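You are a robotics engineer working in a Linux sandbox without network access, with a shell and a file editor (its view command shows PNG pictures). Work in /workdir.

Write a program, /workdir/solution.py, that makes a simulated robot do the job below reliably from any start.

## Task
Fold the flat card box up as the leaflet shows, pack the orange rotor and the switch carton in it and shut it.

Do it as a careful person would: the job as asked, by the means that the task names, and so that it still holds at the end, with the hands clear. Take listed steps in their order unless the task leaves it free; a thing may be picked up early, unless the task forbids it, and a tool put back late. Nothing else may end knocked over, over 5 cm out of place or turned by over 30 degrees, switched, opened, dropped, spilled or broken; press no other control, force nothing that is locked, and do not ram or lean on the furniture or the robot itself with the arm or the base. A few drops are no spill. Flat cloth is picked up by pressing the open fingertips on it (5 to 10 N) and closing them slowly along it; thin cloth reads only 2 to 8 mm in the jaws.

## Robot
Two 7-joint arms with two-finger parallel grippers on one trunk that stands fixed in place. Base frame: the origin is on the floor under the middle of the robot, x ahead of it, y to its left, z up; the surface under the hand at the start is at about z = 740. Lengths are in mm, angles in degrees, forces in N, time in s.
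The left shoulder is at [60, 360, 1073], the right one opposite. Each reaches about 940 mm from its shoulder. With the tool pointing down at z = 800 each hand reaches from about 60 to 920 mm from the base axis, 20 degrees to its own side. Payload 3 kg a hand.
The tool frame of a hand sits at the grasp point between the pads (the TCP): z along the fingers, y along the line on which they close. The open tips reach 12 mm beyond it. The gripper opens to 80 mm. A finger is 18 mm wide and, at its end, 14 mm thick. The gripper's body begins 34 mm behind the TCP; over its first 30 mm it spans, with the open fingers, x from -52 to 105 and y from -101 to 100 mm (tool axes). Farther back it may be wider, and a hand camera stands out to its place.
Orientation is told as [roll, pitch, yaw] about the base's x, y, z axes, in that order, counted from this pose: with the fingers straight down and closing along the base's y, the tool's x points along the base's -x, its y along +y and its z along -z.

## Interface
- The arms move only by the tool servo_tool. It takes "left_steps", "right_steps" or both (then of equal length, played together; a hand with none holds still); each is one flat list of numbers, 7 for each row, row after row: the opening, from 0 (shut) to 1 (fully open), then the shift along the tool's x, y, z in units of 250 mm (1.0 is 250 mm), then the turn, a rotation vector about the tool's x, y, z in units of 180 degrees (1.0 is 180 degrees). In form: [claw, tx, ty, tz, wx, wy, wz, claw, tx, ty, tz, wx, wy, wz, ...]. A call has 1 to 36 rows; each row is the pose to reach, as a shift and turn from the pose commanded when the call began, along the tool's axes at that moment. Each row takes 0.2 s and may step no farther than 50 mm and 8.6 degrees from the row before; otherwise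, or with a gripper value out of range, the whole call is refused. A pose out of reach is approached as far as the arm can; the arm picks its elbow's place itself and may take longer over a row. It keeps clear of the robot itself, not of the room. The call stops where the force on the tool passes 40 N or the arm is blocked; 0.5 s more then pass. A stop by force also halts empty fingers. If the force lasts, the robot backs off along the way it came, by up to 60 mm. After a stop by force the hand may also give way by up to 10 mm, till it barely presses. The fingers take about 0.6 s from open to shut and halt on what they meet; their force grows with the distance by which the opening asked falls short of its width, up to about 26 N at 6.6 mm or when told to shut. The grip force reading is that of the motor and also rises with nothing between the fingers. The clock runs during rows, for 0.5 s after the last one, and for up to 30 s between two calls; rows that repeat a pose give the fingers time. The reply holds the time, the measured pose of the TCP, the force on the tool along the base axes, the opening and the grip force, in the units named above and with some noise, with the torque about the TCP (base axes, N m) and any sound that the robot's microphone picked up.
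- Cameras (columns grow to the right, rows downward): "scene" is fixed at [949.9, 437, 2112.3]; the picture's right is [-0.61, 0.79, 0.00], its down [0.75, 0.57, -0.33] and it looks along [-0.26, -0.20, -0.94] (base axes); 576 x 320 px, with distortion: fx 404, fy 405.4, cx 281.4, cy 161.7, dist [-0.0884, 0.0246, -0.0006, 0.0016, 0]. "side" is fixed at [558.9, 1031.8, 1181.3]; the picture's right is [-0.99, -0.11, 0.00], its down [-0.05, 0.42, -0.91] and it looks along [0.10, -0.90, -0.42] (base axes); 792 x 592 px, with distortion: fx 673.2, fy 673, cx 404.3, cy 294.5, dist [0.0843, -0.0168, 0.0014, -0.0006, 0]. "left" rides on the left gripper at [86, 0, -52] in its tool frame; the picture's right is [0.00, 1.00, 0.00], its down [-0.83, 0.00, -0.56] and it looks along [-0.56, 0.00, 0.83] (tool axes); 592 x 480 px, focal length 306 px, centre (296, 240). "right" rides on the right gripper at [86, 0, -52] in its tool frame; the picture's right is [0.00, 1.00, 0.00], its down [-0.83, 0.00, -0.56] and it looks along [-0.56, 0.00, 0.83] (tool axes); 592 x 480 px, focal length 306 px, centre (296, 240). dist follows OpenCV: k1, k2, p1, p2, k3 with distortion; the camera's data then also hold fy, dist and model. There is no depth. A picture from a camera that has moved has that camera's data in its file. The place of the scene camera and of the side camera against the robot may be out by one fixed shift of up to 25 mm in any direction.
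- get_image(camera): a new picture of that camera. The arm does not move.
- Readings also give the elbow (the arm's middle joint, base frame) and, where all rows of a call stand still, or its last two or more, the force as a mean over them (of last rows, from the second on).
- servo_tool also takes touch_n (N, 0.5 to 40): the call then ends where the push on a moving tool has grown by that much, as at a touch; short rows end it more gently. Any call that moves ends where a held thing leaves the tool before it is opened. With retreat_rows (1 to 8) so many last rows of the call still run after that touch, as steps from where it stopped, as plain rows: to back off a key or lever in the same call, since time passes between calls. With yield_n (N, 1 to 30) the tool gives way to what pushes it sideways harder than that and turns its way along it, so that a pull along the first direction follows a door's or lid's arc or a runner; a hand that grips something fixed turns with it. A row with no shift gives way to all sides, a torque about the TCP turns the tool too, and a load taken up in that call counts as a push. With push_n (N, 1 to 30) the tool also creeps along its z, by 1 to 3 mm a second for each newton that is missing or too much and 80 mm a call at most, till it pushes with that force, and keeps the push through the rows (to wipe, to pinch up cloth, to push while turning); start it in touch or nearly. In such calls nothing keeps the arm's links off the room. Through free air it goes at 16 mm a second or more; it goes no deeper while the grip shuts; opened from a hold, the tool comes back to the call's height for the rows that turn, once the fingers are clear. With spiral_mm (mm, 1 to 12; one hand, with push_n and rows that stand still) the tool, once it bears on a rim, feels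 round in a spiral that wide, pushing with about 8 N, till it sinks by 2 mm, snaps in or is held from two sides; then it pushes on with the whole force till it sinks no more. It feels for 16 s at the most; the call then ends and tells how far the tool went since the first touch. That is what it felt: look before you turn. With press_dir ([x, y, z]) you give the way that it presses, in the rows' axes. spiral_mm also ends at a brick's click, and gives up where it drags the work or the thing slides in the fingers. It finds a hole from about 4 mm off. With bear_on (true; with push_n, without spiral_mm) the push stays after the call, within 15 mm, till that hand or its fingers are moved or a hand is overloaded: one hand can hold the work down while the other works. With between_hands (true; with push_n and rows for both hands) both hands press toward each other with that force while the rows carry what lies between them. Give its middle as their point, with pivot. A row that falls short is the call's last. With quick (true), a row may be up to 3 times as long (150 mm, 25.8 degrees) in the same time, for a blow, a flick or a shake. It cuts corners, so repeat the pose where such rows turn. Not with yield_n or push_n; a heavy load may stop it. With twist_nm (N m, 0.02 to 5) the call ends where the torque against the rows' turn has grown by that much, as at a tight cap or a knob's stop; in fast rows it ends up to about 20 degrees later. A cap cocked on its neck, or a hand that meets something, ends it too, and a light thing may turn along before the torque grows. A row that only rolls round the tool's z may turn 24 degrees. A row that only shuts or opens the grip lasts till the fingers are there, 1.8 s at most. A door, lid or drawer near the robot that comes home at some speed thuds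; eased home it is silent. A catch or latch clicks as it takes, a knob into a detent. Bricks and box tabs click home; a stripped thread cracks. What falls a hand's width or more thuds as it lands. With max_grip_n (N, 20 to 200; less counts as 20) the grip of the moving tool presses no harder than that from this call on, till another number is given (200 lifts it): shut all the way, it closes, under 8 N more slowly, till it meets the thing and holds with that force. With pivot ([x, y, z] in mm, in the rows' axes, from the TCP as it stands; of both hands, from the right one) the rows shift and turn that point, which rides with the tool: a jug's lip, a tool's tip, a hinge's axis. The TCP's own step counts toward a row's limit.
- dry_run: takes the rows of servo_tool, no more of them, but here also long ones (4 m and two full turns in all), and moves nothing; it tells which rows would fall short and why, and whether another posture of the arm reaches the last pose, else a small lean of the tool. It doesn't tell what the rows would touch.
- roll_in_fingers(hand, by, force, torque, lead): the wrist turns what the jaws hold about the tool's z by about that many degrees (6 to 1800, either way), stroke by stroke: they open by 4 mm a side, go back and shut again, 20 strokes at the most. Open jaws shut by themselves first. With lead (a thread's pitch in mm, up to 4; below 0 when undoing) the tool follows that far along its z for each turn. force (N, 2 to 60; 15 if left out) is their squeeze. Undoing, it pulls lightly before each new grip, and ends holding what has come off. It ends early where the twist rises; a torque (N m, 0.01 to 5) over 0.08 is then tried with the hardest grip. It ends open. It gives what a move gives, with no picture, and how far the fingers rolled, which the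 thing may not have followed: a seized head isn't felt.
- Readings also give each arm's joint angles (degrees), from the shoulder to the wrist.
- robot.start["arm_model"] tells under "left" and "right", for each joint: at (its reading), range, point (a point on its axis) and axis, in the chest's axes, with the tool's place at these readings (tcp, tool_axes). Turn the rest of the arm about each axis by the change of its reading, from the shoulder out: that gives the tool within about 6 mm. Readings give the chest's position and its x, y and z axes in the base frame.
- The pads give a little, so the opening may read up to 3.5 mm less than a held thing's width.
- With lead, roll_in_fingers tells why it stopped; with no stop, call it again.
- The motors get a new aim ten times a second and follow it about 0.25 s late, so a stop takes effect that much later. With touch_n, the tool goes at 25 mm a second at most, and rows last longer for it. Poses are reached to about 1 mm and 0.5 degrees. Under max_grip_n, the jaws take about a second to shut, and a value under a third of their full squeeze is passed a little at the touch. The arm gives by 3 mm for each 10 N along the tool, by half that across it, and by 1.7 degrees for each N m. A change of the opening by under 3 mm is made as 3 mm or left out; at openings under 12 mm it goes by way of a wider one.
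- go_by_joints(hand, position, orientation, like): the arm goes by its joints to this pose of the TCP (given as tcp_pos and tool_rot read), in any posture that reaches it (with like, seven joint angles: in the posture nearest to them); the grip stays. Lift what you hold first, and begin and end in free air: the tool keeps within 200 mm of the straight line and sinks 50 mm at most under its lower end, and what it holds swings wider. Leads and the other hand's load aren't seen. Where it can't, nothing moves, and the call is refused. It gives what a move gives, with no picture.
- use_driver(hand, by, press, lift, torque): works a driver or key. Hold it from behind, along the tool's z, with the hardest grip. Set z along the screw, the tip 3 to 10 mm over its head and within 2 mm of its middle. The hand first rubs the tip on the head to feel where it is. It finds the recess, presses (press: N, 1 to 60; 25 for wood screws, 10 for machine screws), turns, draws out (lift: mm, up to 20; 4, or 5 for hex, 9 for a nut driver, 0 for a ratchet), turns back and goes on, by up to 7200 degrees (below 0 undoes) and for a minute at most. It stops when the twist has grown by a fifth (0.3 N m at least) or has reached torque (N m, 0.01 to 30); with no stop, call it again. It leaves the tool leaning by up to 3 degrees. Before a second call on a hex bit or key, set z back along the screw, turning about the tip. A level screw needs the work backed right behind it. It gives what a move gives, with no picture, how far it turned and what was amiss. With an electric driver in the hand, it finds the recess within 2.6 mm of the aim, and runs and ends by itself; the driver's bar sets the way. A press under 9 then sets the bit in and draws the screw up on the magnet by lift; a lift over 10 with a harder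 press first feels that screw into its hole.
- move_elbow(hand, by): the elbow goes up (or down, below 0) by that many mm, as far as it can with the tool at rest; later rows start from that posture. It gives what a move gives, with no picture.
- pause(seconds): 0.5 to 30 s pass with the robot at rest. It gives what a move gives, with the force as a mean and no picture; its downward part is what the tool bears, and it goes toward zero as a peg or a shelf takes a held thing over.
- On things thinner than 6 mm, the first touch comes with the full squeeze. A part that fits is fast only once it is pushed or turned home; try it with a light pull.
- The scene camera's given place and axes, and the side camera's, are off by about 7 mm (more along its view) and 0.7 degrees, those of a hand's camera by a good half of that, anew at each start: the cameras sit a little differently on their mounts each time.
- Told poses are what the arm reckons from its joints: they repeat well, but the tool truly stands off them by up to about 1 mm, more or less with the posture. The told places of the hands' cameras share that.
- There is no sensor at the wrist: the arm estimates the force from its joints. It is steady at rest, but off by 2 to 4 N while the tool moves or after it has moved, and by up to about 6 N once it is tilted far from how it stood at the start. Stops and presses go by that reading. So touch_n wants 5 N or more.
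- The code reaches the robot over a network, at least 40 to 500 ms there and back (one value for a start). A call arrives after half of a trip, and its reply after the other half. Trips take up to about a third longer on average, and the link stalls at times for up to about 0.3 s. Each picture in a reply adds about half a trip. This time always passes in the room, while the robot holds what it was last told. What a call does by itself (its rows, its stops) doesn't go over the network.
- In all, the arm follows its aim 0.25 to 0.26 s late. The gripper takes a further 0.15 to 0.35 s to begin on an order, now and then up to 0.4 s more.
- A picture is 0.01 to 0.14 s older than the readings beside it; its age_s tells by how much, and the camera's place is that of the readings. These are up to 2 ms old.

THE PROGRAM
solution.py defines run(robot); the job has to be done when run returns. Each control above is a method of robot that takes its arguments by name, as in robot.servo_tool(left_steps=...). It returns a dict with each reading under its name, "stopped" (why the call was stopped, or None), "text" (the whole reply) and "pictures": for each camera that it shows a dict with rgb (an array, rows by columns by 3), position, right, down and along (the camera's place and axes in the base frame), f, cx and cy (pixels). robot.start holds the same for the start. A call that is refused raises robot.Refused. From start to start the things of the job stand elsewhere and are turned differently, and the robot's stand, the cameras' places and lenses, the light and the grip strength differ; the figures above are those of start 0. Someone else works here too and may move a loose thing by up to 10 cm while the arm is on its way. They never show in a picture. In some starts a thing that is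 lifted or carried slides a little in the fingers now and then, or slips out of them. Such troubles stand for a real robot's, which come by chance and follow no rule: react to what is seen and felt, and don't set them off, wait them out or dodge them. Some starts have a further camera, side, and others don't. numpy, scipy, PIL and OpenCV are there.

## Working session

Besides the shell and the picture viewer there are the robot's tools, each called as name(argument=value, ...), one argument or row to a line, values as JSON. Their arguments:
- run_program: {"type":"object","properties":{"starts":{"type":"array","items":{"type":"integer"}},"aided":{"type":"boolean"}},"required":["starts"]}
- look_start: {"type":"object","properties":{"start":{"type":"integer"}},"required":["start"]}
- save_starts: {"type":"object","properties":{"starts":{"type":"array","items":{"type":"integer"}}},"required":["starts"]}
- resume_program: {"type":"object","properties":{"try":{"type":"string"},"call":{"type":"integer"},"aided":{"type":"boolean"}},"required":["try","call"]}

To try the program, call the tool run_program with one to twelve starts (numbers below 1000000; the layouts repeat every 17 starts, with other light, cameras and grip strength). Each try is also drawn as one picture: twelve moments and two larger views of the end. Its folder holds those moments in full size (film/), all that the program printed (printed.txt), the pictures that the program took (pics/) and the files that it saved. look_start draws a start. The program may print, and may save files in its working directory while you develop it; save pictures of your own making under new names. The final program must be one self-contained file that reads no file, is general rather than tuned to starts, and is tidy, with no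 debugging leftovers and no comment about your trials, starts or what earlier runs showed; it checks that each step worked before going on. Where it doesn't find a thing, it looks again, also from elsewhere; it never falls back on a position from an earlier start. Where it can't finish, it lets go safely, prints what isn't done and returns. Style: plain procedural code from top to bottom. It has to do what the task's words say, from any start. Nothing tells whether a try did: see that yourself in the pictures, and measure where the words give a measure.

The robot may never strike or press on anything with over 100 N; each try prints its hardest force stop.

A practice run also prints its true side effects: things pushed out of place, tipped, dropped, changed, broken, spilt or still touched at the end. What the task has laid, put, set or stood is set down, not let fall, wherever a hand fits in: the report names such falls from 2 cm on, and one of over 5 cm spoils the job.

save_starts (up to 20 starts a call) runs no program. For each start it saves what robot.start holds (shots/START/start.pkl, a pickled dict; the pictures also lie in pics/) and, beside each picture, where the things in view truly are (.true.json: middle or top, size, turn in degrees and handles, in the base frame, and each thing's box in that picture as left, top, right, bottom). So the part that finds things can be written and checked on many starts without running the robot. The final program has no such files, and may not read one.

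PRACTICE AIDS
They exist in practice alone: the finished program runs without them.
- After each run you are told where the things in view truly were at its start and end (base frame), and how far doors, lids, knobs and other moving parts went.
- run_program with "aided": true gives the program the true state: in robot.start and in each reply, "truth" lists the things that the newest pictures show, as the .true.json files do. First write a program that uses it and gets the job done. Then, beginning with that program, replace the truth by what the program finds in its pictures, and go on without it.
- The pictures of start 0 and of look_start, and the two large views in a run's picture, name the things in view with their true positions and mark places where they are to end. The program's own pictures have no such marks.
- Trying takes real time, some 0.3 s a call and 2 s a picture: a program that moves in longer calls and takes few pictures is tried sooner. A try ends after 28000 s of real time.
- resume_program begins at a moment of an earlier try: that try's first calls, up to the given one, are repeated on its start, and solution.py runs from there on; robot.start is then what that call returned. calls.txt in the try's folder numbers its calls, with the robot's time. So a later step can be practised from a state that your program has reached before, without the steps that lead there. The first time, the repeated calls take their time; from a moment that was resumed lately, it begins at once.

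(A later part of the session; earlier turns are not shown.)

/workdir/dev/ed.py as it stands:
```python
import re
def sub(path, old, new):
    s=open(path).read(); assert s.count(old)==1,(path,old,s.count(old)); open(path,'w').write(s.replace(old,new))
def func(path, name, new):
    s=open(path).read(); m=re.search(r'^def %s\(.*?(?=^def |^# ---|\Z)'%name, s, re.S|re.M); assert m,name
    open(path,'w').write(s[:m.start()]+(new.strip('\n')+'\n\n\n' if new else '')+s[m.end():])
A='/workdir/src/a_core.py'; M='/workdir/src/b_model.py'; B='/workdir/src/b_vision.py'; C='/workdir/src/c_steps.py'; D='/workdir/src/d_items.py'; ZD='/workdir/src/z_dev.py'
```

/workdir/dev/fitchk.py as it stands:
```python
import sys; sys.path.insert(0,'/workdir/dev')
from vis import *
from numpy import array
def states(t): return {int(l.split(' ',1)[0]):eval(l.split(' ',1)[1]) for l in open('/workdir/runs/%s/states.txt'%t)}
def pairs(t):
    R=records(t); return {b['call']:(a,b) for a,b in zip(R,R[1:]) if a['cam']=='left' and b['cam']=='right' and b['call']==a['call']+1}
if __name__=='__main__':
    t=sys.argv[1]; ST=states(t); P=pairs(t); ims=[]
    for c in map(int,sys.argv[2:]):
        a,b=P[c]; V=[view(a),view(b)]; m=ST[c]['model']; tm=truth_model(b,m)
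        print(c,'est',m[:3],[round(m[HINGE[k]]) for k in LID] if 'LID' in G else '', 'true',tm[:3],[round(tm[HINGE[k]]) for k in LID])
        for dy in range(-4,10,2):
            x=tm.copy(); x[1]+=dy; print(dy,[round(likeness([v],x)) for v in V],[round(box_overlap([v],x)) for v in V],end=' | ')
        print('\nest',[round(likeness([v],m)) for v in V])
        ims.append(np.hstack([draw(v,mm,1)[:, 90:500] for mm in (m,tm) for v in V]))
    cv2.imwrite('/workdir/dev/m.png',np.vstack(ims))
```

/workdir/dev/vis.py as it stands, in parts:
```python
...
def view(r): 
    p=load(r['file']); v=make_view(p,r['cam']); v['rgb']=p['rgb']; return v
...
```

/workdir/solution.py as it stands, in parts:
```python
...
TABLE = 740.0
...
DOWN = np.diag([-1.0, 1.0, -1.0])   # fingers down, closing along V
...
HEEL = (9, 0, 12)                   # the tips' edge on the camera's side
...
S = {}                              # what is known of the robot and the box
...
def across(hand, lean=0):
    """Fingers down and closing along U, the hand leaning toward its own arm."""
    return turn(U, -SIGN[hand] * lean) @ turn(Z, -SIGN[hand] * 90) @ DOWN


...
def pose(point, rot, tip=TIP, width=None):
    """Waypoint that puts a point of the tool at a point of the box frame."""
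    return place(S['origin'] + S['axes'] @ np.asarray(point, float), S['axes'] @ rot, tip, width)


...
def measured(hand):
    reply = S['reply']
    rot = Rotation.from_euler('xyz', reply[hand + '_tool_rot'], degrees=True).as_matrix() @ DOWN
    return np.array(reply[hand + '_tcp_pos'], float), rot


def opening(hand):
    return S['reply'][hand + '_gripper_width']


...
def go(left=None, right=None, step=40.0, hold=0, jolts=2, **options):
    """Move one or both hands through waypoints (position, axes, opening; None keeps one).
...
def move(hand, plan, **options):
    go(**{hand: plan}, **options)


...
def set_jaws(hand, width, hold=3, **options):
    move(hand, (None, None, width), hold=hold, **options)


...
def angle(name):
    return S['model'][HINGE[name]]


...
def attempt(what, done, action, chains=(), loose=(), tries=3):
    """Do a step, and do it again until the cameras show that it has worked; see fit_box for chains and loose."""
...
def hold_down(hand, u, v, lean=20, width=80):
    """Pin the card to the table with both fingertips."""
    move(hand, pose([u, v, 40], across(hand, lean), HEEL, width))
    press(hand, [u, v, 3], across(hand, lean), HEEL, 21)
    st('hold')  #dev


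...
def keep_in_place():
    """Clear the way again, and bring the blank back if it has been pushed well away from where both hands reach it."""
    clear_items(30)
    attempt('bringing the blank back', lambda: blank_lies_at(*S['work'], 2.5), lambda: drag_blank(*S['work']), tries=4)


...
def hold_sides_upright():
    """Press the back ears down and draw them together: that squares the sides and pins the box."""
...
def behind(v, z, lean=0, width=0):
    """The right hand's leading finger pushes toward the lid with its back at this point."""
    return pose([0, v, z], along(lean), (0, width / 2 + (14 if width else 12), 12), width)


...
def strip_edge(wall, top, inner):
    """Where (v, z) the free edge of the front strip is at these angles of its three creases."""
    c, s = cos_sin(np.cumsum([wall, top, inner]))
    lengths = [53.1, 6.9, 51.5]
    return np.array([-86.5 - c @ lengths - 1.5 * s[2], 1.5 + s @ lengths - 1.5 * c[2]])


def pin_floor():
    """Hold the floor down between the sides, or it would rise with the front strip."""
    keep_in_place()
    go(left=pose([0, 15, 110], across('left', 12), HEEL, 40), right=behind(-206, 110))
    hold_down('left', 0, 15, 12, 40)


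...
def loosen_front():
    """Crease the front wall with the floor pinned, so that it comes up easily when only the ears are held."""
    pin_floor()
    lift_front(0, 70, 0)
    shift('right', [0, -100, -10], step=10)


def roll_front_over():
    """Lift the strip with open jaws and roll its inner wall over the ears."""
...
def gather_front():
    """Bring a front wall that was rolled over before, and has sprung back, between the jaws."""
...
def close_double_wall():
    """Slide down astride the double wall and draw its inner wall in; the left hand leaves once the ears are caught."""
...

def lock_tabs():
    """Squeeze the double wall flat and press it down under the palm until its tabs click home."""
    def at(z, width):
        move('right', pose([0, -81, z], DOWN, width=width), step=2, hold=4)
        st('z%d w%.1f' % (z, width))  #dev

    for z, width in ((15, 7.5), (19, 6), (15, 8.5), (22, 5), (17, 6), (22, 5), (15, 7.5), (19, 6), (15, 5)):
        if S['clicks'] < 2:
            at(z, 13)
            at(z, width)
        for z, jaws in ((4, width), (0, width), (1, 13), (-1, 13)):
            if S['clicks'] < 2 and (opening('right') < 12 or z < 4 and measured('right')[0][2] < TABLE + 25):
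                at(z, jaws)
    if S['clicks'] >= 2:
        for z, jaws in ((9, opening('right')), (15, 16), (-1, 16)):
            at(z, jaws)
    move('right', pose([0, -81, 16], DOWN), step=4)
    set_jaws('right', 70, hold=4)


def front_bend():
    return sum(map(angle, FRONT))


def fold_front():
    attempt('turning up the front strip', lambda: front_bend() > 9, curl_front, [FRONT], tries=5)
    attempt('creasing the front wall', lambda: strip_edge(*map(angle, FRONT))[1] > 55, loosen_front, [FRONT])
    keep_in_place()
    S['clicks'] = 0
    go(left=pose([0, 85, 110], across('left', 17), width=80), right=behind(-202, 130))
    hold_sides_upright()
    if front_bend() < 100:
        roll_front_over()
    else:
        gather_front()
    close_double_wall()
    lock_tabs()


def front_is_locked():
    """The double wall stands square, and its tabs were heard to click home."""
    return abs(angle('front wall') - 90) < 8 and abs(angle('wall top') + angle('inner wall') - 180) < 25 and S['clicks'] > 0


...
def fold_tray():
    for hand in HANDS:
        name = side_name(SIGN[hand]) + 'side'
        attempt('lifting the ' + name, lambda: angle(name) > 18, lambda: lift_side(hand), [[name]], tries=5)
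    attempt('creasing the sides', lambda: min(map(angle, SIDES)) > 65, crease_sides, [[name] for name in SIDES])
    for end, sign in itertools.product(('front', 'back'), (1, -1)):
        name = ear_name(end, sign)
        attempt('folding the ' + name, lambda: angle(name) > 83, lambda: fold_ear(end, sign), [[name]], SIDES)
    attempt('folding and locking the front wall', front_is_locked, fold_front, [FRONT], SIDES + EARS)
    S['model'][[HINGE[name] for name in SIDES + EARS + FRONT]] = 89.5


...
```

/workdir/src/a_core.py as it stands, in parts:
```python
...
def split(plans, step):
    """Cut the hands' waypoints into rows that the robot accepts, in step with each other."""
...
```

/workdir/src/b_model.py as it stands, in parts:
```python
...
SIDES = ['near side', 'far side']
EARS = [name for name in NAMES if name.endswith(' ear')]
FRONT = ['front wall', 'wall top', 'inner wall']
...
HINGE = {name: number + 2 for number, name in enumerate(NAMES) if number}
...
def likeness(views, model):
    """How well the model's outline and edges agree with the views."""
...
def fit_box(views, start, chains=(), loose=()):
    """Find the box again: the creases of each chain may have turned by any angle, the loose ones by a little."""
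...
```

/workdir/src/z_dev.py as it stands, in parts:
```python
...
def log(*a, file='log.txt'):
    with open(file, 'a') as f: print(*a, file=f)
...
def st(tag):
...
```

```bash
cd /workdir; sed -n 74,131p runs/105_start79/detail.txt | sed -E 's/sw[-0-9\/]+ //' | cut -c1-150; cat dev/vis.py; ls runs/105_start79/pics | tr '\n' ' ' | sed 's/[0-9]*_[a-z]*.json //g'
```

```text
== creasfrontwall #210 t=366 box 473 177 1.1 fw=35 
ears held #223 t=390 L 2 87 41.5 F -2 1 22 w48 R 0 -214 130.3 F 2 -1 2 
l0 #225 t=394 L 1 88 41.1 F -2 2 21 w47 R -1 -202 40.3 F 3 -2 1 w42 
l85 #226 t=400 L 2 87 41.0 F -1 2 21 w47 R 0 -96 76.9 F -1 -3 3 w42 
psi25 #228 t=403 L 2 87 40.6 F -1 2 22 w47 R 0 -78 61.1 F 3 -4 4 w42 
eased #230 t=406 L 2 87 41.4 F -1 3 19 w48 R 1 -66 42.9 F 1 -4 6 w42 
B z30 w38 #231 t=409 L 2 87 41.5 F -1 2 19 w48 R 1 -68 33.3 F 1 -1 6 w38 
B z24 w30 #232 t=410 L 2 87 41.7 F -1 2 19 w48 R 1 -72 27.4 F 3 -2 10 w31 gap22 block-body 
B z15 w27 #233 t=412 L 2 87 41.7 F -1 2 19 w48 R 1 -74 18.4 F 2 -4 10 w27 
   >> stopped in row 5 (right hand): the held thing left the tool
B z14 w22 #238 t=420 L 0 145 95.0 F -1 0 0 w52 R 0 -75 14.8 F 0 0 6 w25 
B z14 w17 #239 t=422 L 0 145 95.0 F -1 0 0 w52 R 0 -77 15.1 F 2 1 6 w22 
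B z13 w13 #240 t=423 L 0 145 95.0 F -1 0 0 w52 R 0 -78 15.1 F 0 2 7 w20 
z15 w13.0 #241 t=426 L 0 145 95.0 F -1 0 0 w52 R 0 -81 15.2 F 1 -1 4 w17 
z15 w7.5 #242 t=428 L 0 144 95.0 F -1 0 0 w52 R 0 -81 15.2 F 1 -1 4 w12 
z19 w13.0 #243 t=430 L 0 145 94.9 F -1 1 0 w52 R 0 -80 17.5 F 1 -1 0 w15 
z19 w6.0 #244 t=433 L 0 145 94.9 F -1 0 0 w52 R 0 -80 17.3 F 1 -2 1 w10 
   >> stopped in row 9 (right hand): the force on the tool passed its limit at 40 N 
trouble #245 t=435 L 0 145 94.9 F -1 1 0 w52 R 1 -80 12.9 F 0 -2 3 w10 
home out -33 #248 t=442 
== foldiandlockifrontwall #250 t=442 box 473 178 1.3 Ns=86 Fs=88 fw=89 wt=64 iw=111 
hold #254 t=451 L 0 7 11.3 F -3 3 27 w40 R 0 -218 110.0 F 0 0 0 
l0 #256 t=456 L 0 7 11.3 F -3 3 27 w40 R 0 -202 5.1 F 3 -6 7 
l70 #257 t=463 L 0 7 11.3 F -3 3 28 w40 R 1 -96 88.4 F 1 -1 0 gap12 l7-body 
home out -42 #260 t=471 
== creasfrontwall #262 t=471 box 473 178 1.3 
hold #266 t=480 L 0 7 11.5 F -2 4 27 w40 R 0 -219 109.2 F 1 0 3 
l0 #268 t=484 L 1 7 11.5 F -2 4 30 w40 R 0 -201 5.2 F 2 -1 3 
l70 #269 t=489 L 1 7 11.5 F -2 4 28 w40 R 0 -95 88.0 F 3 1 2 gap14 l7-body 
home out -51 #272 t=497 
elbow #273 t=499 
== creasfrontwall #275 t=499 box 474 177 1.4 iw=103 
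hold #279 t=508 L 1 6 11.2 F -2 -1 26 w40 R 0 -219 109.2 F 1 0 1 
l0 #281 t=512 L 1 6 11.1 F -1 -1 26 w40 R 0 -202 5.2 F 1 -2 5 
l70 #282 t=518 L 2 6 7.5 F 0 -1 14 w40 R 1 -95 88.2 F 2 -1 2 gap15 l7-body 
home out -18 #285 t=526 
== creasfrontwall #287 t=526 box 474 178 1.3 fw=49 wt=20 iw=89 
ears held #300 t=550 L 2 85 41.7 F -2 1 22 w48 R 1 -215 129.3 F 1 -2 1 
arc #303 t=555 L 2 85 41.7 F -1 2 22 w48 R 0 -54 66.6 F 4 -2 2 w80 
over #304 t=558 L 3 86 41.5 F -2 2 22 w49 R 1 -74 60.5 F 4 0 2 w42 
gathered #305 t=560 L 3 86 41.6 F -2 2 22 w49 R 0 -71 54.7 F 3 -3 0 w43 
eased #308 t=564 L 3 86 42.6 F 0 0 16 w49 R 1 -68 39.4 F 1 0 1 w42 
B z30 w38 #309 t=566 L 3 86 42.7 F 0 0 15 w49 R 1 -69 31.4 F 2 -3 1 w38 
B z24 w30 #310 t=568 L 3 86 42.7 F 0 0 16 w49 R 0 -72 23.8 F -1 0 2 w29 gap21 block-body 
B z15 w27 #311 t=570 L 3 86 42.7 F 0 0 16 w49 R 1 -74 14.9 F 1 -1 2 w29 
B z14 w22 #314 t=575 L 0 145 96.9 F 1 -1 2 w52 R 0 -76 13.9 F 2 1 2 w22 
B z14 w17 #315 t=576 L 0 145 96.9 F 1 -1 2 w52 R 1 -79 13.6 F 1 -1 1 w17 
B z13 w13 #316 t=578 L 0 145 97.0 F 1 -1 2 w52 R 0 -81 13.7 F 2 0 5 w15 
z15 w13.0 #317 t=580 L 0 145 97.0 F 1 -1 2 w52 R 1 -82 13.7 F 0 0 3 w15 
z15 w7.5 #318 t=582 L 0 145 97.0 F 1 -1 2 w52 R 1 -81 14.3 F 1 -1 2 w9 
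   >> heard: click, click
z4 w7.5 #319 t=585 L -1 145 97.2 F 1 -1 2 w52 R 1 -81 11.7 F -2 -5 18 w10 
z9 w9.6 #320 t=587 L 0 145 97.0 F 1 -1 2 w52 R 1 -81 11.7 F 0 -2 6 w10 
z15 w16.0 #321 t=589 L 0 145 97.0 F 1 -1 2 w52 R 0 -81 13.8 F 1 0 1 w16 
z-1 w16.0 #322 t=592 L -1 145 97.3 F 1 -1 2 w52 R 1 -79 10.6 F -8 -7 28 w16 
home out -23 #326 t=602 
== foldiandlockifrontwall #328 t=602 box 475 180 1.6 fw=87 wt=83 iw=107 
rocked #331 t=610 R 0 169 12.1 F 4 0 1 w50 
# harness for the vision code
import sys,json,glob,re,time,numpy as np,cv2
cv2.setNumThreads(1)
sys.path.insert(0,'/workdir/dev'); from ortho import load
np.set_printoptions(precision=1,suppress=True,linewidth=200)
G={}; exec(open('/workdir/src/a_core.py').read()+open('/workdir/src/b_model.py').read(),G)
globals().update({k:v for k,v in G.items() if not k.startswith('__')})
def records(t):
    d='/workdir/runs/'+t; fs=[f[:-4] for f in sorted(glob.glob(d+'/pics/*.png')) if '/000_' not in f]
    R=[json.loads(l) for l in open(d+'/truth.jsonl')]; fs=fs[len(fs)-len(R):]
    st={int(re.search(r'#(\d+)',l).group(1)):l.split()[0] for l in open(d+'/log.txt') if '#' in l}
    for f,r in zip(fs,R): r['file']=f; r['stage']=st.get(r['call'])
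    return R
def view(r): 
    p=load(r['file']); v=make_view(p,r['cam']); v['rgb']=p['rgb']; return v
def truth_model(r,base=None):
    m=np.zeros(29) if base is None else base.copy(); m[:3]=r['box']
    for k,a in r['angles'].items(): m[HINGE[k]]=a
    return m
def draw(v,m,sc=1.5):
    im=cv2.resize(np.uint8(255*(v['rgb'][:,:,::-1]/255.)**.7),None,fx=sc,fy=sc,interpolation=cv2.INTER_CUBIC)
    for p in marks_in_view(v,m,panel_frames(m))[2]: cv2.circle(im,tuple(np.int32(((p+.5)*sc-.5)*16)),14,(0,255,0),-1,cv2.LINE_AA,4)
    return im
000_left.png 000_right.png 000_scene.png 000_side.png 003_left.png 004_right.png 021_left.png 022_right.png 037_left.png 038_right.png 041_left.png 042_right.png 045_left.png 046_right.png 072_left.png 073_right.png 094_left.png 095_right.png 107_left.png 108_right.png 128_left.png 129_right.png 148_left.png 149_right.png 169_left.png 170_right.png 189_left.png 190_right.png 212_left.png 213_right.png 233_left.png 234_right.png 248_left.png 249_right.png 291_left.png 292_right.png 304_left.png 305_right.png 318_left.png 319_right.png 331_left.png 332_right.png 375_left.png 376_right.png 404_left.png 405_right.png 423_left.png 424_right.png 457_left.png 458_right.png 494_left.png 495_right.png 518_left.png 519_right.png 522_right.png 535_left.png 536_right.png 538_right.png 542_right.png 555_left.png 556_right.png 558_right.png 590_left.png 591_right.png 
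```

```bash
cd /workdir; cat > dev/lockchk.py <<'E'
import sys; sys.path.insert(0,'/workdir/dev')
from fitchk import *
from multiprocessing import Pool
def job(t):
    out=[]
    try: ST=states(t); P=pairs(t)
    except Exception as e: return out
    L=[l for l in open('/workdir/runs/%s/log.txt'%t) if '#' in l and not l.startswith(('TROUBLE','JOLT'))]
    for a,b in zip(L,L[1:]):
        if b.startswith('foldiandlock'):
            c0,c=[int(re.search(r'#(\d+)',x).group(1)) for x in (a,b)]
            if c not in P or len(ST[c]['model'])!=29: continue
            V=[view(r) for r in P[c]]; m0=ST[c0]['model'].copy(); m=ST[c]['model']
            s=m0.copy(); s[[HINGE[k] for k in FRONT]]=90; s[[HINGE[k] for k in SIDES]]=88
            f=fit_box(V,s,[],FRONT+SIDES+EARS)
            s2=m0.copy(); s2[[HINGE[k] for k in SIDES]]=88
            g=fit_box(V,s2,[FRONT],SIDES+EARS)
            A=lambda x:'%s %.0f'%([round(x[HINGE[k]]) for k in FRONT],likeness(V,x)-likeness(V,m))
            out.append('%s #%d clicks %d was %s | seeded %s | sides %s'%(t,c,ST[c]['clicks'],A(m),A(f),A(g)))
    return out
if __name__=='__main__':
    ts=[d.split('/')[-1] for n in sys.argv[1:] for d in sorted(glob.glob('/workdir/runs/%s_*'%n))]
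    with Pool(8) as p:
        for o in p.map(job,ts):
            for l in o: print(l)
E
nproc; time python3 dev/lockchk.py 105 092 080 072
```

```text
2
105_start79 #250 clicks 0 was [89, 64, 111] 0 | seeded [87, 97, 91] 135 | sides [89, 60, 110] 20
105_start79 #328 clicks 2 was [87, 83, 107] 0 | seeded [88, 98, 90] 429 | sides [88, 83, 107] 351
105_start80 #320 clicks 2 was [87, 98, 90] 0 | seeded [87, 98, 90] -1 | sides [87, 98, 90] -1
105_start81 #272 clicks 2 was [89, 82, 106] 0 | seeded [88, 97, 90] 62 | sides [88, 97, 90] 62
105_start82 #222 clicks 2 was [87, 61, 113] 0 | seeded [86, 99, 90] 211 | sides [87, 83, 107] 46
105_start83 #247 clicks 2 was [89, 70, 53] 0 | seeded [88, 97, 90] 1414 | sides [88, 97, 90] 1414
105_start94 #240 clicks 2 was [88, 81, 107] 0 | seeded [88, 97, 90] 131 | sides [88, 81, 107] 6
092_start62 #224 clicks 2 was [89, 91, 96] 0 | seeded [88, 97, 90] 76 | sides [89, 91, 96] -10
092_start63 #269 clicks 2 was [87, 80, 97] 0 | seeded [87, 99, 90] 296 | sides [87, 80, 97] -36
092_start64 #239 clicks 2 was [88, 81, 107] 0 | seeded [88, 98, 89] 199 | sides [88, 98, 89] 199
092_start65 #220 clicks 2 was [88, 81, 97] 0 | seeded [87, 99, 89] 218 | sides [88, 81, 97] -150
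092_start66 #239 clicks 2 was [88, 64, 105] 0 | seeded [87, 97, 91] 264 | sides [88, 64, 105] 243
092_start67 #251 clicks 2 was [88, 69, 106] 0 | seeded [87, 98, 90] 5 | sides [87, 98, 90] 5
092_start68 #280 clicks 2 was [87, 99, 90] 0 | seeded [87, 99, 90] 26 | sides [87, 99, 90] 26
092_start69 #223 clicks 2 was [88, 98, 90] 0 | seeded [88, 98, 90] 5 | sides [88, 81, 107] -50
092_start70 #261 clicks 2 was [89, 74, 114] 0 | seeded [85, 98, 89] 552 | sides [89, 74, 114] 1
092_start72 #259 clicks 2 was [88, 53, 113] 0 | seeded [87, 99, 90] 283 | sides [87, 91, 98] 14
080_start51 #241 clicks 2 was [87, 98, 90] 0 | seeded [86, 98, 90] 79 | sides [86, 98, 90] 79
080_start52 #226 clicks 0 was [52, 10, 36] 0 | seeded [87, 63, 114] -11624 | sides [52, 6, 40] 57
080_start52 #272 clicks 2 was [89, 71, 57] 0 | seeded [88, 97, 90] 1409 | sides [89, 89, 98] 1278
080_start52 #323 clicks 0 was [88, 98, 89] 0 | seeded [88, 98, 89] 6 | sides [88, 98, 89] 6
080_start53 #271 clicks 0 was [9, 24, 3] 0 | seeded [11, 191, 160] -5946 | sides [10, 25, -1] -172
080_start53 #322 clicks 2 was [88, 97, 90] 0 | seeded [88, 97, 90] 60 | sides [88, 97, 90] 60
080_start54 #264 clicks 2 was [88, 97, 90] 0 | seeded [88, 97, 90] -107 | sides [88, 97, 90] -107
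080_start55 #252 clicks 0 was [0, 86, 82] 0 | seeded [69, 139, 118] -3524 | sides [0, 86, 82] -22
080_start55 #304 clicks 0 was [-1, 95, 73] 0 | seeded [0, 88, 66] 207 | sides [-1, 92, 75] -27
080_start55 #356 clicks 0 was [0, 85, 82] 0 | seeded [0, 85, 82] 6 | sides [0, 85, 82] 6
080_start56 #297 clicks 0 was [50, 72, 37] 0 | seeded [49, 76, 122] -1839 | sides [50, 101, 4] -729
080_start56 #341 clicks 2 was [88, 60, 109] 0 | seeded [87, 98, 90] -164 | sides [88, 60, 109] -52
080_start57 #269 clicks 2 was [88, 63, 110] 0 | seeded [86, 98, 90] 232 | sides [86, 98, 90] 232
080_start58 #216 clicks 0 was [18, 18, 53] 0 | seeded [72, 150, 129] -8141 | sides [18, 18, 53] 4
080_start58 #289 clicks 0 was [17, 36, 1] 0 | seeded [82, 60, 93] -22000 | sides [17, 36, 1] -55
080_start58 #351 clicks 0 was [4, -4, 64] 0 | seeded [82, 58, 97] -23583 | sides [17, 37, 1] 5
080_start60 #246 clicks 2 was [87, 98, 90] 0 | seeded [88, 97, 91] -4 | sides [88, 97, 91] -4
080_start61 #249 clicks 2 was [88, 90, 98] 0 | seeded [88, 98, 89] 20 | sides [88, 90, 98] -68
072_start34 #252 clicks 2 was [87, 98, 90] 0 | seeded [87, 98, 90] 51 | sides [87, 98, 90] 51
072_start35 #257 clicks 2 was [89, 64, 108] 0 | seeded [88, 97, 90] 381 | sides [88, 97, 90] 381
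072_start37 #254 clicks 2 was [88, 97, 90] 0 | seeded [88, 97, 90] -62 | sides [88, 97, 90] -62
072_start39 #275 clicks 2 was [88, 99, 89] 0 | seeded [88, 96, 92] -123 | sides [88, 96, 92] -123
072_start43 #234 clicks 2 was [89, 75, 113] 0 | seeded [87, 98, 89] 123 | sides [88, 77, 111] -41
072_start44 #241 clicks 0 was [6, 14, -5] 0 | seeded [10, 194, 170] -9885 | sides [5, 14, -4] 23
072_start44 #293 clicks 0 was [36, 17, 54] 0 | seeded [79, 81, 97] -17689 | sides [36, 17, 54] 30
072_start44 #327 clicks 0 was [18, 24, 54] 0 | seeded [66, 130, 120] -7182 | sides [18, 24, 54] 69
072_start46 #265 clicks 2 was [89, 96, 90] 0 | seeded [89, 96, 90] 5 | sides [89, 96, 90] 5
072_start49 #231 clicks 2 was [88, 98, 89] 0 | seeded [88, 98, 89] -98 | sides [88, 98, 89] -98
072_start50 #234 clicks 2 was [88, 97, 90] 0 | seeded [88, 97, 90] -101 | sides [88, 97, 90] -101
072_start59 #213 clicks 2 was [88, 97, 90] 0 | seeded [88, 97, 90] -17 | sides [88, 97, 90] -17
real	1m17.509s
user	2m30.104s
sys	0m0.700s
```

```bash
cd /workdir; for d in runs/{072,080,092,105}_*; do echo -n "$(basename $d): "; awk '/^B z13/{on=1; printf "\n  "} on&&/^z-?[0-9]+ w/{match($0,/R [-0-9]+ [-0-9]+ [-0-9.]+ F [-0-9]+ [-0-9]+ [-0-9]+ w[0-9]+/); split(substr($0,RSTART,RLENGTH),a," "); printf "%s,%s>%s/%sN/%s ", $1,$2,a[4],a[8],a[9]} on&&/click/{printf "CLICK "; on=0} on&&/stopped/{printf "STOP "} /^==/{on=0}' $d/detail.txt | sed 's/\.0>/>/g' | tr -d '\n' | cut -c1-260; echo; done
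```

```text
072_start34:   z15,w13>15.6/1N/w16 z15,w7.5>14.8/1N/w10 CLICK 

072_start35:   z15,w13>15.7/1N/w19 z15,w7.5>15.8/2N/w17 z0,w7.5>15.7/34N/w17 z1,w13>11.4/22N/w17 z-1,w13>11.3/26N/w17 z15,w13>14.9/-1N/w16 z15,w6>14.8/-1N/w16 z0,w6>11.9/22N/w15 z1,w13>11.9/22N/w15 z-1,w13>11.9/26N/w15 z15,w13>14.5/-3N/w15 z15,w8.5>14.6/-3N/w10 z0,w8.5>12.

072_start37:   z15,w13>15.0/-2N/w12 z15,w7.5>14.8/-2N/w9 z0,w7.5>11.5/18N/w9 CLICK 

072_start39:   z15,w13>15.5/3N/w15 z15,w7.5>15.5/3N/w9 CLICK 

072_start43:   z15,w13>15.6/1N/w15 z15,w7.5>15.5/1N/w10 CLICK 

072_start44:   z15,w13>14.8/1N/w13 z15,w7.5>14.9/0N/w7 z0,w7.5>3.2/9N/w7 z1,w13>3.3/8N/w13 z-1,w13>3.2/11N/w13 z15,w13>14.8/1N/w13 z15,w6>14.9/0N/w6 z0,w6>3.4/9N/w6 z1,w13>3.4/8N/w12 z-1,w13>3.4/10N/w12 z15,w13>15.2/1N/w12 z15,w8.5>15.2/0N/w9 z0,w8.5>3.1/7N/w9 z1,w13>3.2/8

072_start46:   z15,w13>14.7/-2N/w13 z15,w7.5>14.6/-2N/w9 CLICK 

072_start49:   z15,w13>14.7/0N/w14 z15,w7.5>14.5/2N/w9 CLICK 

072_start50:   z15,w13>15.4/0N/w17 z15,w7.5>15.5/3N/w10 z0,w7.5>12.0/25N/w10 z1,w13>12.2/23N/w13 z-1,w13>12.1/26N/w13 z15,w13>15.5/-1N/w13 z15,w6>15.4/-1N/w9 CLICK 

072_start59:   z15,w13>15.1/1N/w13 z15,w7.5>15.0/1N/w9 CLICK 

080_start51:   z15,w13>16.2/5N/w15 z15,w7.5>16.2/4N/w9 CLICK 

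080_start52:   z15,w13>16.0/5N/w17 z15,w7.5>16.0/6N/w10 CLICK   z15,w13>14.1/1N/w13 z15,w7.5>14.1/1N/w10 z0,w7.5>9.7/21N/w10 z1,w13>9.8/19N/w13 z-1,w13>9.8/23N/w13 z15,w13>14.4/0N/w13 z15,w6>14.4/0N/w10 z0,w6>9.6/20N/w10 z1,w13>9.8/17N/w13 z-1,w13>9.8/21N/w13 z15,w13>14.7/

080_start53:   z15,w13>14.6/0N/w13 z15,w7.5>14.5/0N/w8 z0,w7.5>3.4/7N/w8 z1,w13>3.6/5N/w13 z-1,w13>3.1/9N/w13 z15,w13>14.9/0N/w13 z15,w6>14.9/0N/w6 z0,w6>3.4/6N/w6 z1,w13>3.6/4N/w13 z-1,w13>3.2/8N/w13 z15,w13>15.1/-2N/w13 z15,w8.5>15.1/-2N/w8 z0,w8.5>3.3/7N/w8 z1,w13>3.4/6

080_start54:   z15,w13>15.6/4N/w15 z15,w7.5>15.7/0N/w9 CLICK 

080_start55:   z15,w13>15.2/1N/w13 z15,w7.5>15.4/1N/w7 z0,w7.5>6.1/13N/w7 z1,w13>6.2/12N/w13 z-1,w13>6.1/16N/w13 z15,w13>14.8/0N/w13 z15,w6>14.8/0N/w6 z0,w6>6.3/12N/w7 z1,w13>6.1/8N/w13 z-1,w13>6.0/13N/w13 z15,w13>14.7/0N/w13 z15,w8.5>14.7/0N/w9 z0,w8.5>6.2/15N/w10 z1,w13>

080_start56:   z15,w13>16.8/5N/w21 z15,w7.5>16.8/5N/w21 z0,w7.5>16.3/33N/w20 z1,w13>16.3/31N/w20 z-1,w13>15.9/32N/w20 z15,w13>16.0/3N/w18 z15,w6>16.0/4N/w14 z0,w6>14.8/29N/w14 STOP   z15,w13>14.4/0N/w13 z15,w7.5>14.9/0N/w10 z0,w7.5>11.6/21N/w10 z1,w13>11.6/19N/w13 z-1,w13>

080_start57:   STOP z15,w13>15.2/0N/w13 z15,w7.5>15.0/0N/w9 z0,w7.5>11.3/20N/w10 CLICK 

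080_start58:   z15,w13>15.2/2N/w13 z15,w7.5>15.3/2N/w8 z0,w7.5>2.8/8N/w8 z1,w13>2.8/6N/w13 z-1,w13>2.8/9N/w13 z15,w13>14.3/-1N/w13 z15,w6>15.2/-1N/w6 z0,w6>2.8/6N/w6 z1,w13>2.8/4N/w13 z-1,w13>2.8/8N/w13 z15,w13>15.3/-2N/w13 z15,w8.5>15.3/-2N/w8 z0,w8.5>2.9/6N/w8 z1,w13>2.9

080_start60:   z15,w13>14.9/3N/w16 z15,w7.5>14.8/2N/w9 CLICK 

080_start61:   z15,w13>16.4/4N/w20 z15,w7.5>16.4/4N/w20 z0,w7.5>16.3/34N/w18 z1,w13>16.3/34N/w18 z-1,w13>15.1/34N/w18 z15,w13>15.3/2N/w18 z15,w6>15.2/2N/w9 CLICK 

092_start62:   z15,w13>14.6/0N/w14 z15,w7.5>14.4/0N/w9 CLICK 

092_start63:   z15,w13>16.4/2N/w14 z15,w7.5>16.4/2N/w9 CLICK 

092_start64:   z15,w13>15.7/3N/w21 z15,w7.5>15.7/3N/w21 z19,w13>18.9/1N/w18 z19,w6>19.6/2N/w16 z15,w13>16.0/2N/w16 z15,w8.5>15.7/2N/w9 CLICK 

092_start65:   z15,w13>14.8/1N/w14 z15,w7.5>14.8/2N/w9 CLICK 

092_start66:   z15,w13>15.0/2N/w15 z15,w7.5>14.9/2N/w9 CLICK 

092_start67:   z15,w13>15.2/2N/w16 z15,w7.5>15.2/1N/w10 CLICK 

092_start68:   z15,w13>15.8/2N/w15 z15,w7.5>15.8/2N/w9 CLICK 

092_start69:   z15,w13>15.4/1N/w14 z15,w7.5>15.3/1N/w9 CLICK 

092_start70:   z15,w13>14.9/0N/w13 z15,w7.5>14.9/0N/w9 z4,w7.5>14.7/22N/w10 CLICK 

092_start72:   z15,w13>16.2/6N/w15 z15,w7.5>16.2/7N/w9 CLICK 

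105_start79:   z15,w13>15.2/4N/w17 z15,w7.5>15.2/4N/w12 z19,w13>17.5/0N/w15 z19,w6>17.3/1N/w10 STOP   z15,w13>13.7/3N/w15 z15,w7.5>14.3/2N/w9 CLICK 

105_start80:   z15,w13>14.9/2N/w19 z15,w7.5>15.9/2N/w18 z19,w13>18.4/-2N/w16 z19,w6>18.3/-2N/w10 z4,w6>13.2/19N/w10 z0,w6>12.1/23N/w10 z1,w13>12.1/21N/w13 z-1,w13>12.1/25N/w13 z15,w13>14.3/-1N/w13 z15,w8.5>14.3/-1N/w10 z4,w8.5>12.0/15N/w10 z0,w8.5>12.0/23N/w10 z1,w13>12.0/

105_start81:   z15,w13>16.3/4N/w17 z15,w7.5>16.5/5N/w10 z4,w7.5>11.8/19N/w10 z0,w7.5>11.7/27N/w10 z1,w13>11.8/24N/w13 z-1,w13>11.8/28N/w13 z19,w13>18.4/0N/w13 z19,w6>18.3/0N/w9 CLICK 

105_start82:   z15,w13>16.5/2N/w17 z15,w7.5>16.4/2N/w9 CLICK 

105_start83:   z15,w13>14.3/3N/w17 z15,w7.5>13.8/-2N/w9 CLICK 

105_start94:   z15,w13>13.8/3N/w16 z15,w7.5>13.2/0N/w9 CLICK 
```

```bash
cd /workdir; grep -h -o "limit at [0-9]* N" runs/{06,07,08,09,10}*/detail.txt | awk '{print $3}' | sort -n | uniq -c | tr '\n' ';'; echo; grep -H "limit at [5-9][0-9] N\|limit at 1[0-9][0-9] N" runs/{06,07,08,09,10}*/log.txt | cut -c1-170; for d in runs/{080,092,105}_*; do echo "$(basename $d): $(grep -E '^(JOLT|turniupfront)' $d/log.txt | sed -E 's/JOLT stopped in row ([0-9]+).*at ([0-9]+) N.*/J\1:\2N/; s/turniupfrontstrip #[0-9]+ t=[0-9]+ box [0-9]+ ([0-9]+) [-0-9.]+/y\1/' | cut -c1-40| tr '\n' '|')"; done
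```

```text
     31 40;      3 41;      1 42;      5 43;      3 44;      3 45;      2 46;      2 47;      2 48;      1 49;      3 50;      1 52;      1 53;      1 59;      1 69;      1 70;      1 87;      1 102;      1 109;
runs/064_start25/log.txt:GIVEUP stopped in row 3 (right hand): the force on the tool passed its limit at 50 N (the readings are from after the stop); the commanded pose i
runs/065_start27/log.txt:TROUBLE folding the near wing stopped in row 4 (left hand): the force on the tool passed its limit at 52 N
runs/065_start33/log.txt:TROUBLE folding the near wing stopped in row 3 (left hand): the force on the tool passed its limit at 50 N
runs/077_start59/log.txt:TROUBLE shutting the lid stopped in row 16 (left hand): the force on the tool passed its limit at 53 N
runs/077_start59/log.txt:TROUBLE shutting the lid stopped in row 15 (left hand): the force on the tool passed its limit at 50 N
runs/080_start56/log.txt:TROUBLE folding and locking the front wall stopped in row 3 (right hand): the force on the tool passed its limit at 69 N
runs/095_start62/log.txt:TROUBLE shutting the lid stopped in row 13 (left hand): the force on the tool passed its limit at 102 N
runs/095_start62/log.txt:TROUBLE shutting the lid stopped in row 14 (left hand): the force on the tool passed its limit at 109 N
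runs/095_start62/log.txt:TROUBLE shutting the lid stopped in row 13 (left hand): the force on the tool passed its limit at 87 N
runs/100_start77/log.txt:GIVEUP stopped in row 3 (right hand): the force on the tool passed its limit at 70 N
runs/105_start79/log.txt:JOLT stopped in row 11 (left hand): the force on the tool passed its limit at 59 N (t
080_start51: y147 wt=16 |
080_start52: y173 wt=20 |
080_start53: y148 wt=23 |
080_start54: y147 wt=19 |
080_start55: y158 wt=25 iw=-4 |
080_start56: y147 wt=19 |
080_start57: y148 wt=18 |
080_start58: y145 wt=17 |
080_start60: y148 wt=22 iw=-4 |
080_start61: y174 wt=18 |
092_start62: y177 wt=20 |
092_start63: y145 wt=14 |
092_start64: y159 wt=19 |
092_start65: y179 wt=17 |
092_start66: y160 wt=18 |
092_start67: y160 wt=17 |JOLT stopped in row 5 (right hand): the |
092_start68: J11:40N|y150 |y151 wt=19 |
092_start69: y176 wt=19 |
092_start70: y146 wt=22 |
092_start72: J9:44N|y167 wt=-7 iw=12 |y168 wt=19 iw=-1 |
105_start79: J11:59N|y174 wt=-7 iw=9 |y177 wt=-1 iw=17 |JOLT stopped in row 5 (right hand): the |
105_start80: J13:40N|y151 |J11:41N|y154 wt=-6 iw=11 |y155 wt=18 iw=-1 |JOLT stopped in row 2 (right hand): the |
105_start81: J9:40N|y161 fw=-5 iw=15 |y162 fw=-0 wt=20 iw=2 |
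105_start82: y168 wt=16 |
105_start83: J12:40N|y172 |y174 wt=19 |
105_start94: y140 wt=22 |
```

```bash
cd /workdir; for f in catch_edge curl_front pin_floor hold_down press bear behind strip_edge; do for r in 080_start51 092_start62; do diff <(awk "/^def $f\\(/{on=1;print;next} /^def |^# ---/{on=0} on" runs/$r/solution.py) <(awk "/^def $f\\(/{on=1;print;next} /^def |^# ---/{on=0} on" runs/105_start83/solution.py) > /tmp/d || { echo "== $f $r"; cat /tmp/d; }; done; done; for d in runs/{080,092,105}_*; do echo "$(basename $d): $(awk '/^== foldinearbackear/{on=1} /^== turniupfront/{on=0} on&&/^(hold| table| creep|c55)/' $d/detail.txt | awk '/^hold/{printf "L%s/%sN ", $7,$11} /table/{printf "tb%s/%s ",$2,$4} /creep/{l=$2" "$3" F"$20","$21" L"$12} /^c55/{printf "%s  c55 R%s,%s ", l,$15,$16}')"; done
```

```text
== curl_front 080_start51
7c7
<     pin_lid_for_front()
---
>     pin_floor()
== pin_floor 080_start51
0a1,7
> def pin_floor():
>     """Hold the floor down between the sides, or it would rise with the front strip."""
>     keep_in_place()
>     go(left=pose([0, 15, 110], across('left', 12), HEEL, 40), right=behind(-206, 110))
>     hold_down('left', 0, 15, 12, 40)
> 
> 
080_start51: L6.7/20N tb0.3/-0.5 d-4 z-1.0 F-1,-11 L2  c55 R-187,46.1 
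080_start52: L6.0/21N tb0.3/-0.2 d-4 z-0.7 F0,-12 L-1  c55 R-187,45.8 
080_start53: L6.0/21N tb0.2/0.1 d-6 z-0.5 F-2,-14 L2  c55 R-185,46.5 
080_start54: L6.2/21N tb0.2/-0.5 d-4 z-1.1 F-4,-10 L-2  c55 R-187,46.2 
080_start55: L6.3/21N tb0.5/0.0 d-4 z-0.3 F-4,-15 L-2  c55 R-186,46.3 
080_start56: L5.5/18N tb-0.0/-0.5 d-4 z-1.3 F-2,-10 L0  c55 R-186,46.2 
080_start57: L5.9/20N tb0.5/-0.4 d-6 z-0.7 F-2,-10 L1  c55 R-185,46.4 
080_start58: L5.9/19N tb-0.1/-0.1 d-4 z-1.0 F-1,-8 L2  c55 R-186,47.1 
080_start60: L5.9/19N tb-0.0/-1.1 d-4 z-1.9 F1,-12 L0  c55 R-187,46.4 
080_start61: L6.0/20N tb0.1/-0.5 d-4 z-1.2 F-2,-11 L2  c55 R-186,46.5 
092_start62: L4.8/19N tb0.3/0.1 d-4 z-0.4 F-3,-11 L1  c55 R-186,46.0 
092_start63: L4.5/21N tb0.5/-0.2 d-4 z-0.5 F0,-14 L4  c55 R-187,46.6 
092_start64: L5.2/19N tb0.1/-0.4 d-4 z-1.1 F-4,-11 L2  c55 R-186,46.5 
092_start65: L5.0/19N tb0.5/-0.6 d-4 z-0.9 F-1,-12 L2  c55 R-186,46.4 
092_start66: L4.6/21N tb0.2/-0.1 d-4 z-0.7 F-2,-13 L-1  c55 R-186,46.7 
092_start67: L4.9/22N tb0.1/-0.8 d-4 z-1.5 F-3,-15 L1  c55 R-186,46.4 
092_start68: L4.7/20N tb0.3/-0.2 d-4 z-0.7 F-2,-12 L3  c55 R-185,46.1 
092_start69: L4.6/22N tb0.4/-0.7 d-4 z-1.1 F-1,-14 L1  c55 R-186,46.5 
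092_start70: L4.5/18N tb0.3/-0.6 d-6 z-1.1 F-3,-13 L1  c55 R-185,45.9 
092_start72: L4.9/19N tb0.4/0.3 d-4 z-0.1 F-1,-11 L-3  c55 R-184,45.6 
105_start79: L5.2/20N tb1.2/-0.5 d-4 z-0.1 F0,-14 L3  c55 R-184,46.2 
105_start80: L5.0/20N tb0.5/-0.3 d-4 z-0.6 F-2,-12 L1  c55 R-184,46.4 
105_start81: L4.7/18N tb-0.0/-0.2 d-4 z-1.0 F-2,-10 L2  c55 R-185,45.0 
105_start82: L4.5/23N tb0.3/0.3 d-4 z-0.2 F-1,-15 L1  c55 R-186,46.9 
105_start83: L4.3/21N tb0.6/-0.7 d-4 z-0.9 F-1,-11 L4  c55 R-184,45.5 
105_start94: L4.8/20N tb-0.0/0.0 d-4 z-0.8 F-2,-11 L2  c55 R-187,46.4 
```

```bash
cd /workdir; awk '/^def pin_lid_for_front\(/{on=1;print;next} /^def |^# ---/{on=0} on' runs/080_start51/solution.py; for r in runs/08[1-9]_* runs/09[01]_*; do echo -n "$(basename $r):$(grep -c 'def pin_floor' $r/solution.py) "; done; echo; for d in runs/{065,072}_*; do echo "$(basename $d): $(grep -E '^(JOLT|turniupfront|TROUBLE turning)' $d/log.txt | sed -E 's/JOLT stopped in row ([0-9]+).*at ([0-9]+) N.*/J\1:\2N/; s/turniupfrontstrip #[0-9]+ t=[0-9]+ box [0-9]+ ([0-9]+) [-0-9.]+/y\1/' | cut -c1-40| tr '\n' '|')"; done; for d in runs/099_*; do echo "$(basename $d) $(grep -c . $d/calls.txt) $(grep -i -m3 'limit' $d/calls.txt | cut -c1-110 | tr '\n' '|')"; done
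```

```text
def pin_lid_for_front():
    keep_in_place()
    go(left=pose([0, 190, 110], across('left', 20), HEEL, 80), right=behind(-206, 110))
    hold_down('left', 0, 190)


081_start58:0 082_start58:1 083_start58:1 084_start56:1 085_start56:1 086_start56:1 087_start56:1 088_start52:1 089_start55:1 090_start55:1 091_start55:1 
065_start17: 
065_start18: 
065_start20: 
065_start22: 
065_start26: 
065_start27: 
065_start29: 
065_start30: 
065_start32: 
065_start33: 
065_start38: 
065_start42: 
072_start34: y146 wt=17 |
072_start35: y174 wt=20 |
072_start37: y149 wt=23 |
072_start39: y147 wt=18 |
072_start43: y147 wt=18 |
072_start44: y177 wt=17 |
072_start46: y149 wt=24 |
072_start49: y160 wt=23 |
072_start50: y163 wt=23 |
072_start59: y168 wt=23 |
099_start71 488 
099_start73 455 
099_start74 446 
099_start75 417 
099_start76 408 
099_start77 533 
099_start78 418 
```

```bash
cd /workdir; cp -r src dev/src_bak_105; cat > /tmp/e.py <<'E'
exec(open('/workdir/dev/ed.py').read())
func(C,'pin_floor','''
def pin_blank(v, lean, width):
    """Hold the blank down with the left hand, and bring the right one over the front strip."""
    keep_in_place()
    go(left=pose([0, v, 110], across('left', lean), HEEL, width), right=behind(-206, 110))
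    hold_down('left', 0, v, lean, width)
''')
sub(C,'''    pin_floor()
    d, z = catch_edge''','''    pin_blank(190, 20, 80)
    d, z = catch_edge''')
sub(C,'''    """Crease the front wall with the floor pinned, so that it comes up easily when only the ears are held."""
    pin_floor()''','''    """Crease the front wall with the floor pinned, so that it comes up easily when only the ears are held."""
    pin_blank(15, 12, 40)''')
func(C,'lock_tabs','''
def lock_tabs():
    """Squeeze the double wall flat and press it down under the palm until its tabs click home."""
    def at(z, width):
        move('right', pose([0, -81, z], DOWN, width=width), step=2, hold=4)
        st('z%d w%.1f' % (z, width))  #dev

    for z, width in ((15, 7.5), (19, 6), (15, 8.5), (22, 5), (17, 6), (22, 5), (15, 7.5), (19, 6), (15, 5)):
        if S['clicks'] < 2:
            at(z, 13)
            at(z, width)
        for z, jaws in ((4, width), (0, width), (1, 13), (-1, 13)):
            if S['clicks'] < 2 and (opening('right') < 12 or z < 4 and measured('right')[0][2] < TABLE + 25):
                try:
                    at(z, jaws)
                except Trouble:     # the tabs stand on the floor, beside their slots
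                    log('JOLT tabs')  #dev
                    break
    if S['clicks'] >= 2:
        for z, jaws in ((9, opening('right')), (15, 16), (-1, 16)):
            at(z, jaws)
    move('right', pose([0, -81, 16], DOWN), step=4)
    set_jaws('right', 70, hold=4)
''')
func(C,'fold_front','''
def front_stands():
    """The front wall springs back unless its inner wall is down behind the ears."""
    return abs(angle('front wall') - 90) < 8


def raise_front():
    attempt('turning up the front strip', lambda: front_bend() > 9, curl_front, [FRONT], tries=5)
    attempt('creasing the front wall', lambda: strip_edge(*map(angle, FRONT))[1] > 55 or front_bend() > 100, loosen_front, [FRONT])
    keep_in_place()
    S['clicks'] = 0
    go(left=pose([0, 85, 110], across('left', 17), width=80), right=behind(-202, 130))
    hold_sides_upright()
    if front_bend() < 100:
        roll_front_over()
    else:
        gather_front()
    close_double_wall()


def expect_square(names):
    S['model'][[HINGE[name] for name in names]] = 89.5


def fold_front():
    if front_stands():
        move('right', pose([0, -81, 110], DOWN, width=40))
        move('right', pose([0, -81, 18], DOWN), step=15)
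    else:
        raise_front()
    expect_square(SIDES + FRONT)
    lock_tabs()
''')
func(C,'front_is_locked','')
sub(C,'''    attempt('folding and locking the front wall', front_is_locked, fold_front, [FRONT], SIDES + EARS)
    S['model'][[HINGE[name] for name in SIDES + EARS + FRONT]] = 89.5
''','''    attempt('folding and locking the front wall', lambda: front_stands() and S['clicks'], fold_front, [FRONT], SIDES + EARS, tries=4)
    expect_square(SIDES + EARS + FRONT)
''')
E
python3 /tmp/e.py; grep -n "S\['clicks'\] and angle" src/z_dev.py; ./mk vision 105_start79:250 105_start83:149 105_start79:157 105_start81:$(grep -m1 foldinearback runs/105_start81/log.txt | grep -o '#[0-9]*' | tr -d '#'); grep -m1 foldinearback runs/105_start81/log.txt; sed -n '/^def run/,$p' solution.py | head -24
```

```text
49:        if S['clicks'] and angle('front wall') > 82 and angle('wall top') + angle('inner wall') > 155:
foldinearbackear #163 t=254 box 495 157 2.6 NB=89 
def run(robot):
    S.update(robot=robot, reply=robot.start, clicks=0, tare={}, items={})
    S['aim'] = {hand: (*measured(hand), 80.0) for hand in HANDS}
    adopt(np.zeros(29))
    dev_start(robot)  #dev
    try:
        if not RESUME:  #dev
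            survey()  #undent
            arrange()  #undent
        if angle('inner wall') != 89.5:  #dev
            fold_tray()  #undent
        fold_lid()
        for name in ITEMS:
            pack(name)
        attempt('shutting the lid', lid_is_shut, shut_lid, [LID])
        print('The box is folded, packed and shut.')
    except (GiveUp, Trouble, robot.Refused) as reason:
        print('Not done: %s, and all that follows it.' % reason)
        log('GIVEUP', reason)  #dev
        withdraw()

import pickle, json
np.set_printoptions(precision=1, suppress=True, linewidth=200)
DEV = dict(T={}, calls=0, shown={}, rec=[])
```

resume_program(
  try="105_start79",
  call=250,
  aided=true,
)

```text
start 79: the program ran to its end; ended at 867 s after 220 calls; force stops 3, the hardest at 59 N; side effects: none; picture: runs/106_start79/film.png
truly, at the start (base frame, mm): flat card box middle [568.0, 65.0, 741.0], turned -2.0 degrees; orange rotor middle [636.0, -211.0, 749.0], turned -89.0 degrees; flat card box inside top [568.0, 67.0, 743.0], turned -2.0 degrees; switch carton middle [497.0, -232.0, 749.0], turned -21.0 degrees; flat card box left back ear middle [454.0, 182.0, 741.0], turned to 0.0 degrees (shut 90.0, open 0.0); flat card box back wall middle [572.0, 178.0, 741.0], turned to -0.0 degrees (shut 90.0, open 0.0); flat card box left side middle [449.0, 70.0, 741.0], turned to 0.0 degrees (shut 90.0, open 0.0); flat card box left lid wing middle [469.0, 294.0, 741.0], turned to 0.0 degrees (shut 90.0, open 0.0); flat card box lid middle [576.0, 286.0, 741.0], turned to 0.0 degrees (shut 90.0, open 0.0); flat card box right back ear middle [690.0, 173.0, 741.0], turned to 0.0 degrees (shut 90.0, open 0.0); flat card box right side middle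 [686.0, 60.0, 741.0], turned to 0.0 degrees (shut 90.0, open 0.0); flat card box left front ear middle [445.0, -43.0, 741.0], turned to -0.0 degrees (shut 90.0, open 0.0); flat card box front wall middle [563.0, -48.0, 741.0], turned to -0.0 degrees (shut 90.0, open 0.0); flat card box right lid wing middle [684.0, 285.0, 741.0], turned to 0.0 degrees (shut 90.0, open 0.0); flat card box wall top middle [562.0, -78.0, 741.0], turned to -0.0 degrees (shut 90.0, open 0.0); flat card box lid flap middle [580.0, 389.0, 741.0], turned to 0.0 degrees (shut 90.0, open 0.0)
truly, at the end (base frame, mm): flat card box middle [469.0, 173.0, 741.0], turned 1.0 degrees; orange rotor middle [506.0, 201.0, 752.0], turned -47.0 degrees; flat card box inside top [469.0, 175.0, 743.0], turned 1.0 degrees; switch carton middle [429.0, 144.0, 752.0], turned 91.0 degrees; flat card box wall top middle [470.0, 90.0, 795.0], turned to 89.0 degrees (shut 90.0, open 0.0); flat card box lid flap middle [470.0, 98.0, 772.0], turned to 87.2 degrees (shut 90.0, open 0.0); flat card box front wall middle [470.0, 86.0, 768.0], turned to 89.5 degrees (shut 90.0, open 0.0); flat card box inner wall middle [470.0, 93.0, 769.0], turned to 90.2 degrees (shut 90.0, open 0.0); flat card box left front ear middle [407.0, 89.0, 768.0], turned to 89.6 degrees (shut 90.0, open 0.0); flat card box right front ear middle [532.0, 91.0, 768.0], turned to 89.6 degrees (shut 90.0, open 0.0); flat card box lid middle [468.0, 180.0, 794.0], turned to 92.6 degrees (shut 90.0, open 0.0); flat card box left lid wing middle [381.0, 176.0, 774.0], turned to 88.8 degrees (shut 90.0, open 0.0); flat card box right lid wing middle [556.0, 178.0, 774.0], turned to 89.5 degrees (shut 90.0, open 0.0); flat card box left side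 middle [377.0, 172.0, 768.0], turned to 89.3 degrees (shut 90.0, open 0.0); flat card box right side middle [560.0, 174.0, 768.0], turned to 89.3 degrees (shut 90.0, open 0.0); flat card box back wall middle [467.0, 261.0, 768.0], turned to 87.6 degrees (shut 90.0, open 0.0)
truly, parts that move: flat card box left back ear turns from 90 (shut) to 0 (open) degrees: 0 at the start, -2.8 to 166.1 on the way, 89.5 at the end; flat card box back wall turns from 90 (shut) to 0 (open) degrees: -0 at the start, -0.1 to 90.5 on the way, 87.6 at the end; flat card box left side turns from 90 (shut) to 0 (open) degrees: 0 at the start, 0 to 136.6 on the way, 89.3 at the end; flat card box left lid wing turns from 90 (shut) to 0 (open) degrees: 0 at the start, 0 to 166.8 on the way, 88.8 at the end; flat card box lid turns from 90 (shut) to 0 (open) degrees: 0 at the start, -1 to 92.6 on the way, 92.6 at the end; flat card box right back ear turns from 90 (shut) to 0 (open) degrees: 0 at the start, -1 to 168.7 on the way, 89.5 at the end; flat card box right side turns from 90 (shut) to 0 (open) degrees: 0 at the start, 0 to 135.1 on the way, 89.3 at the end; flat card box left front ear turns from 90 (shut) to 0 (open) degrees: -0 at the start, -2.8 to 163.7 on the way, 89.6 at the end
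The box is folded, packed and shut.
```

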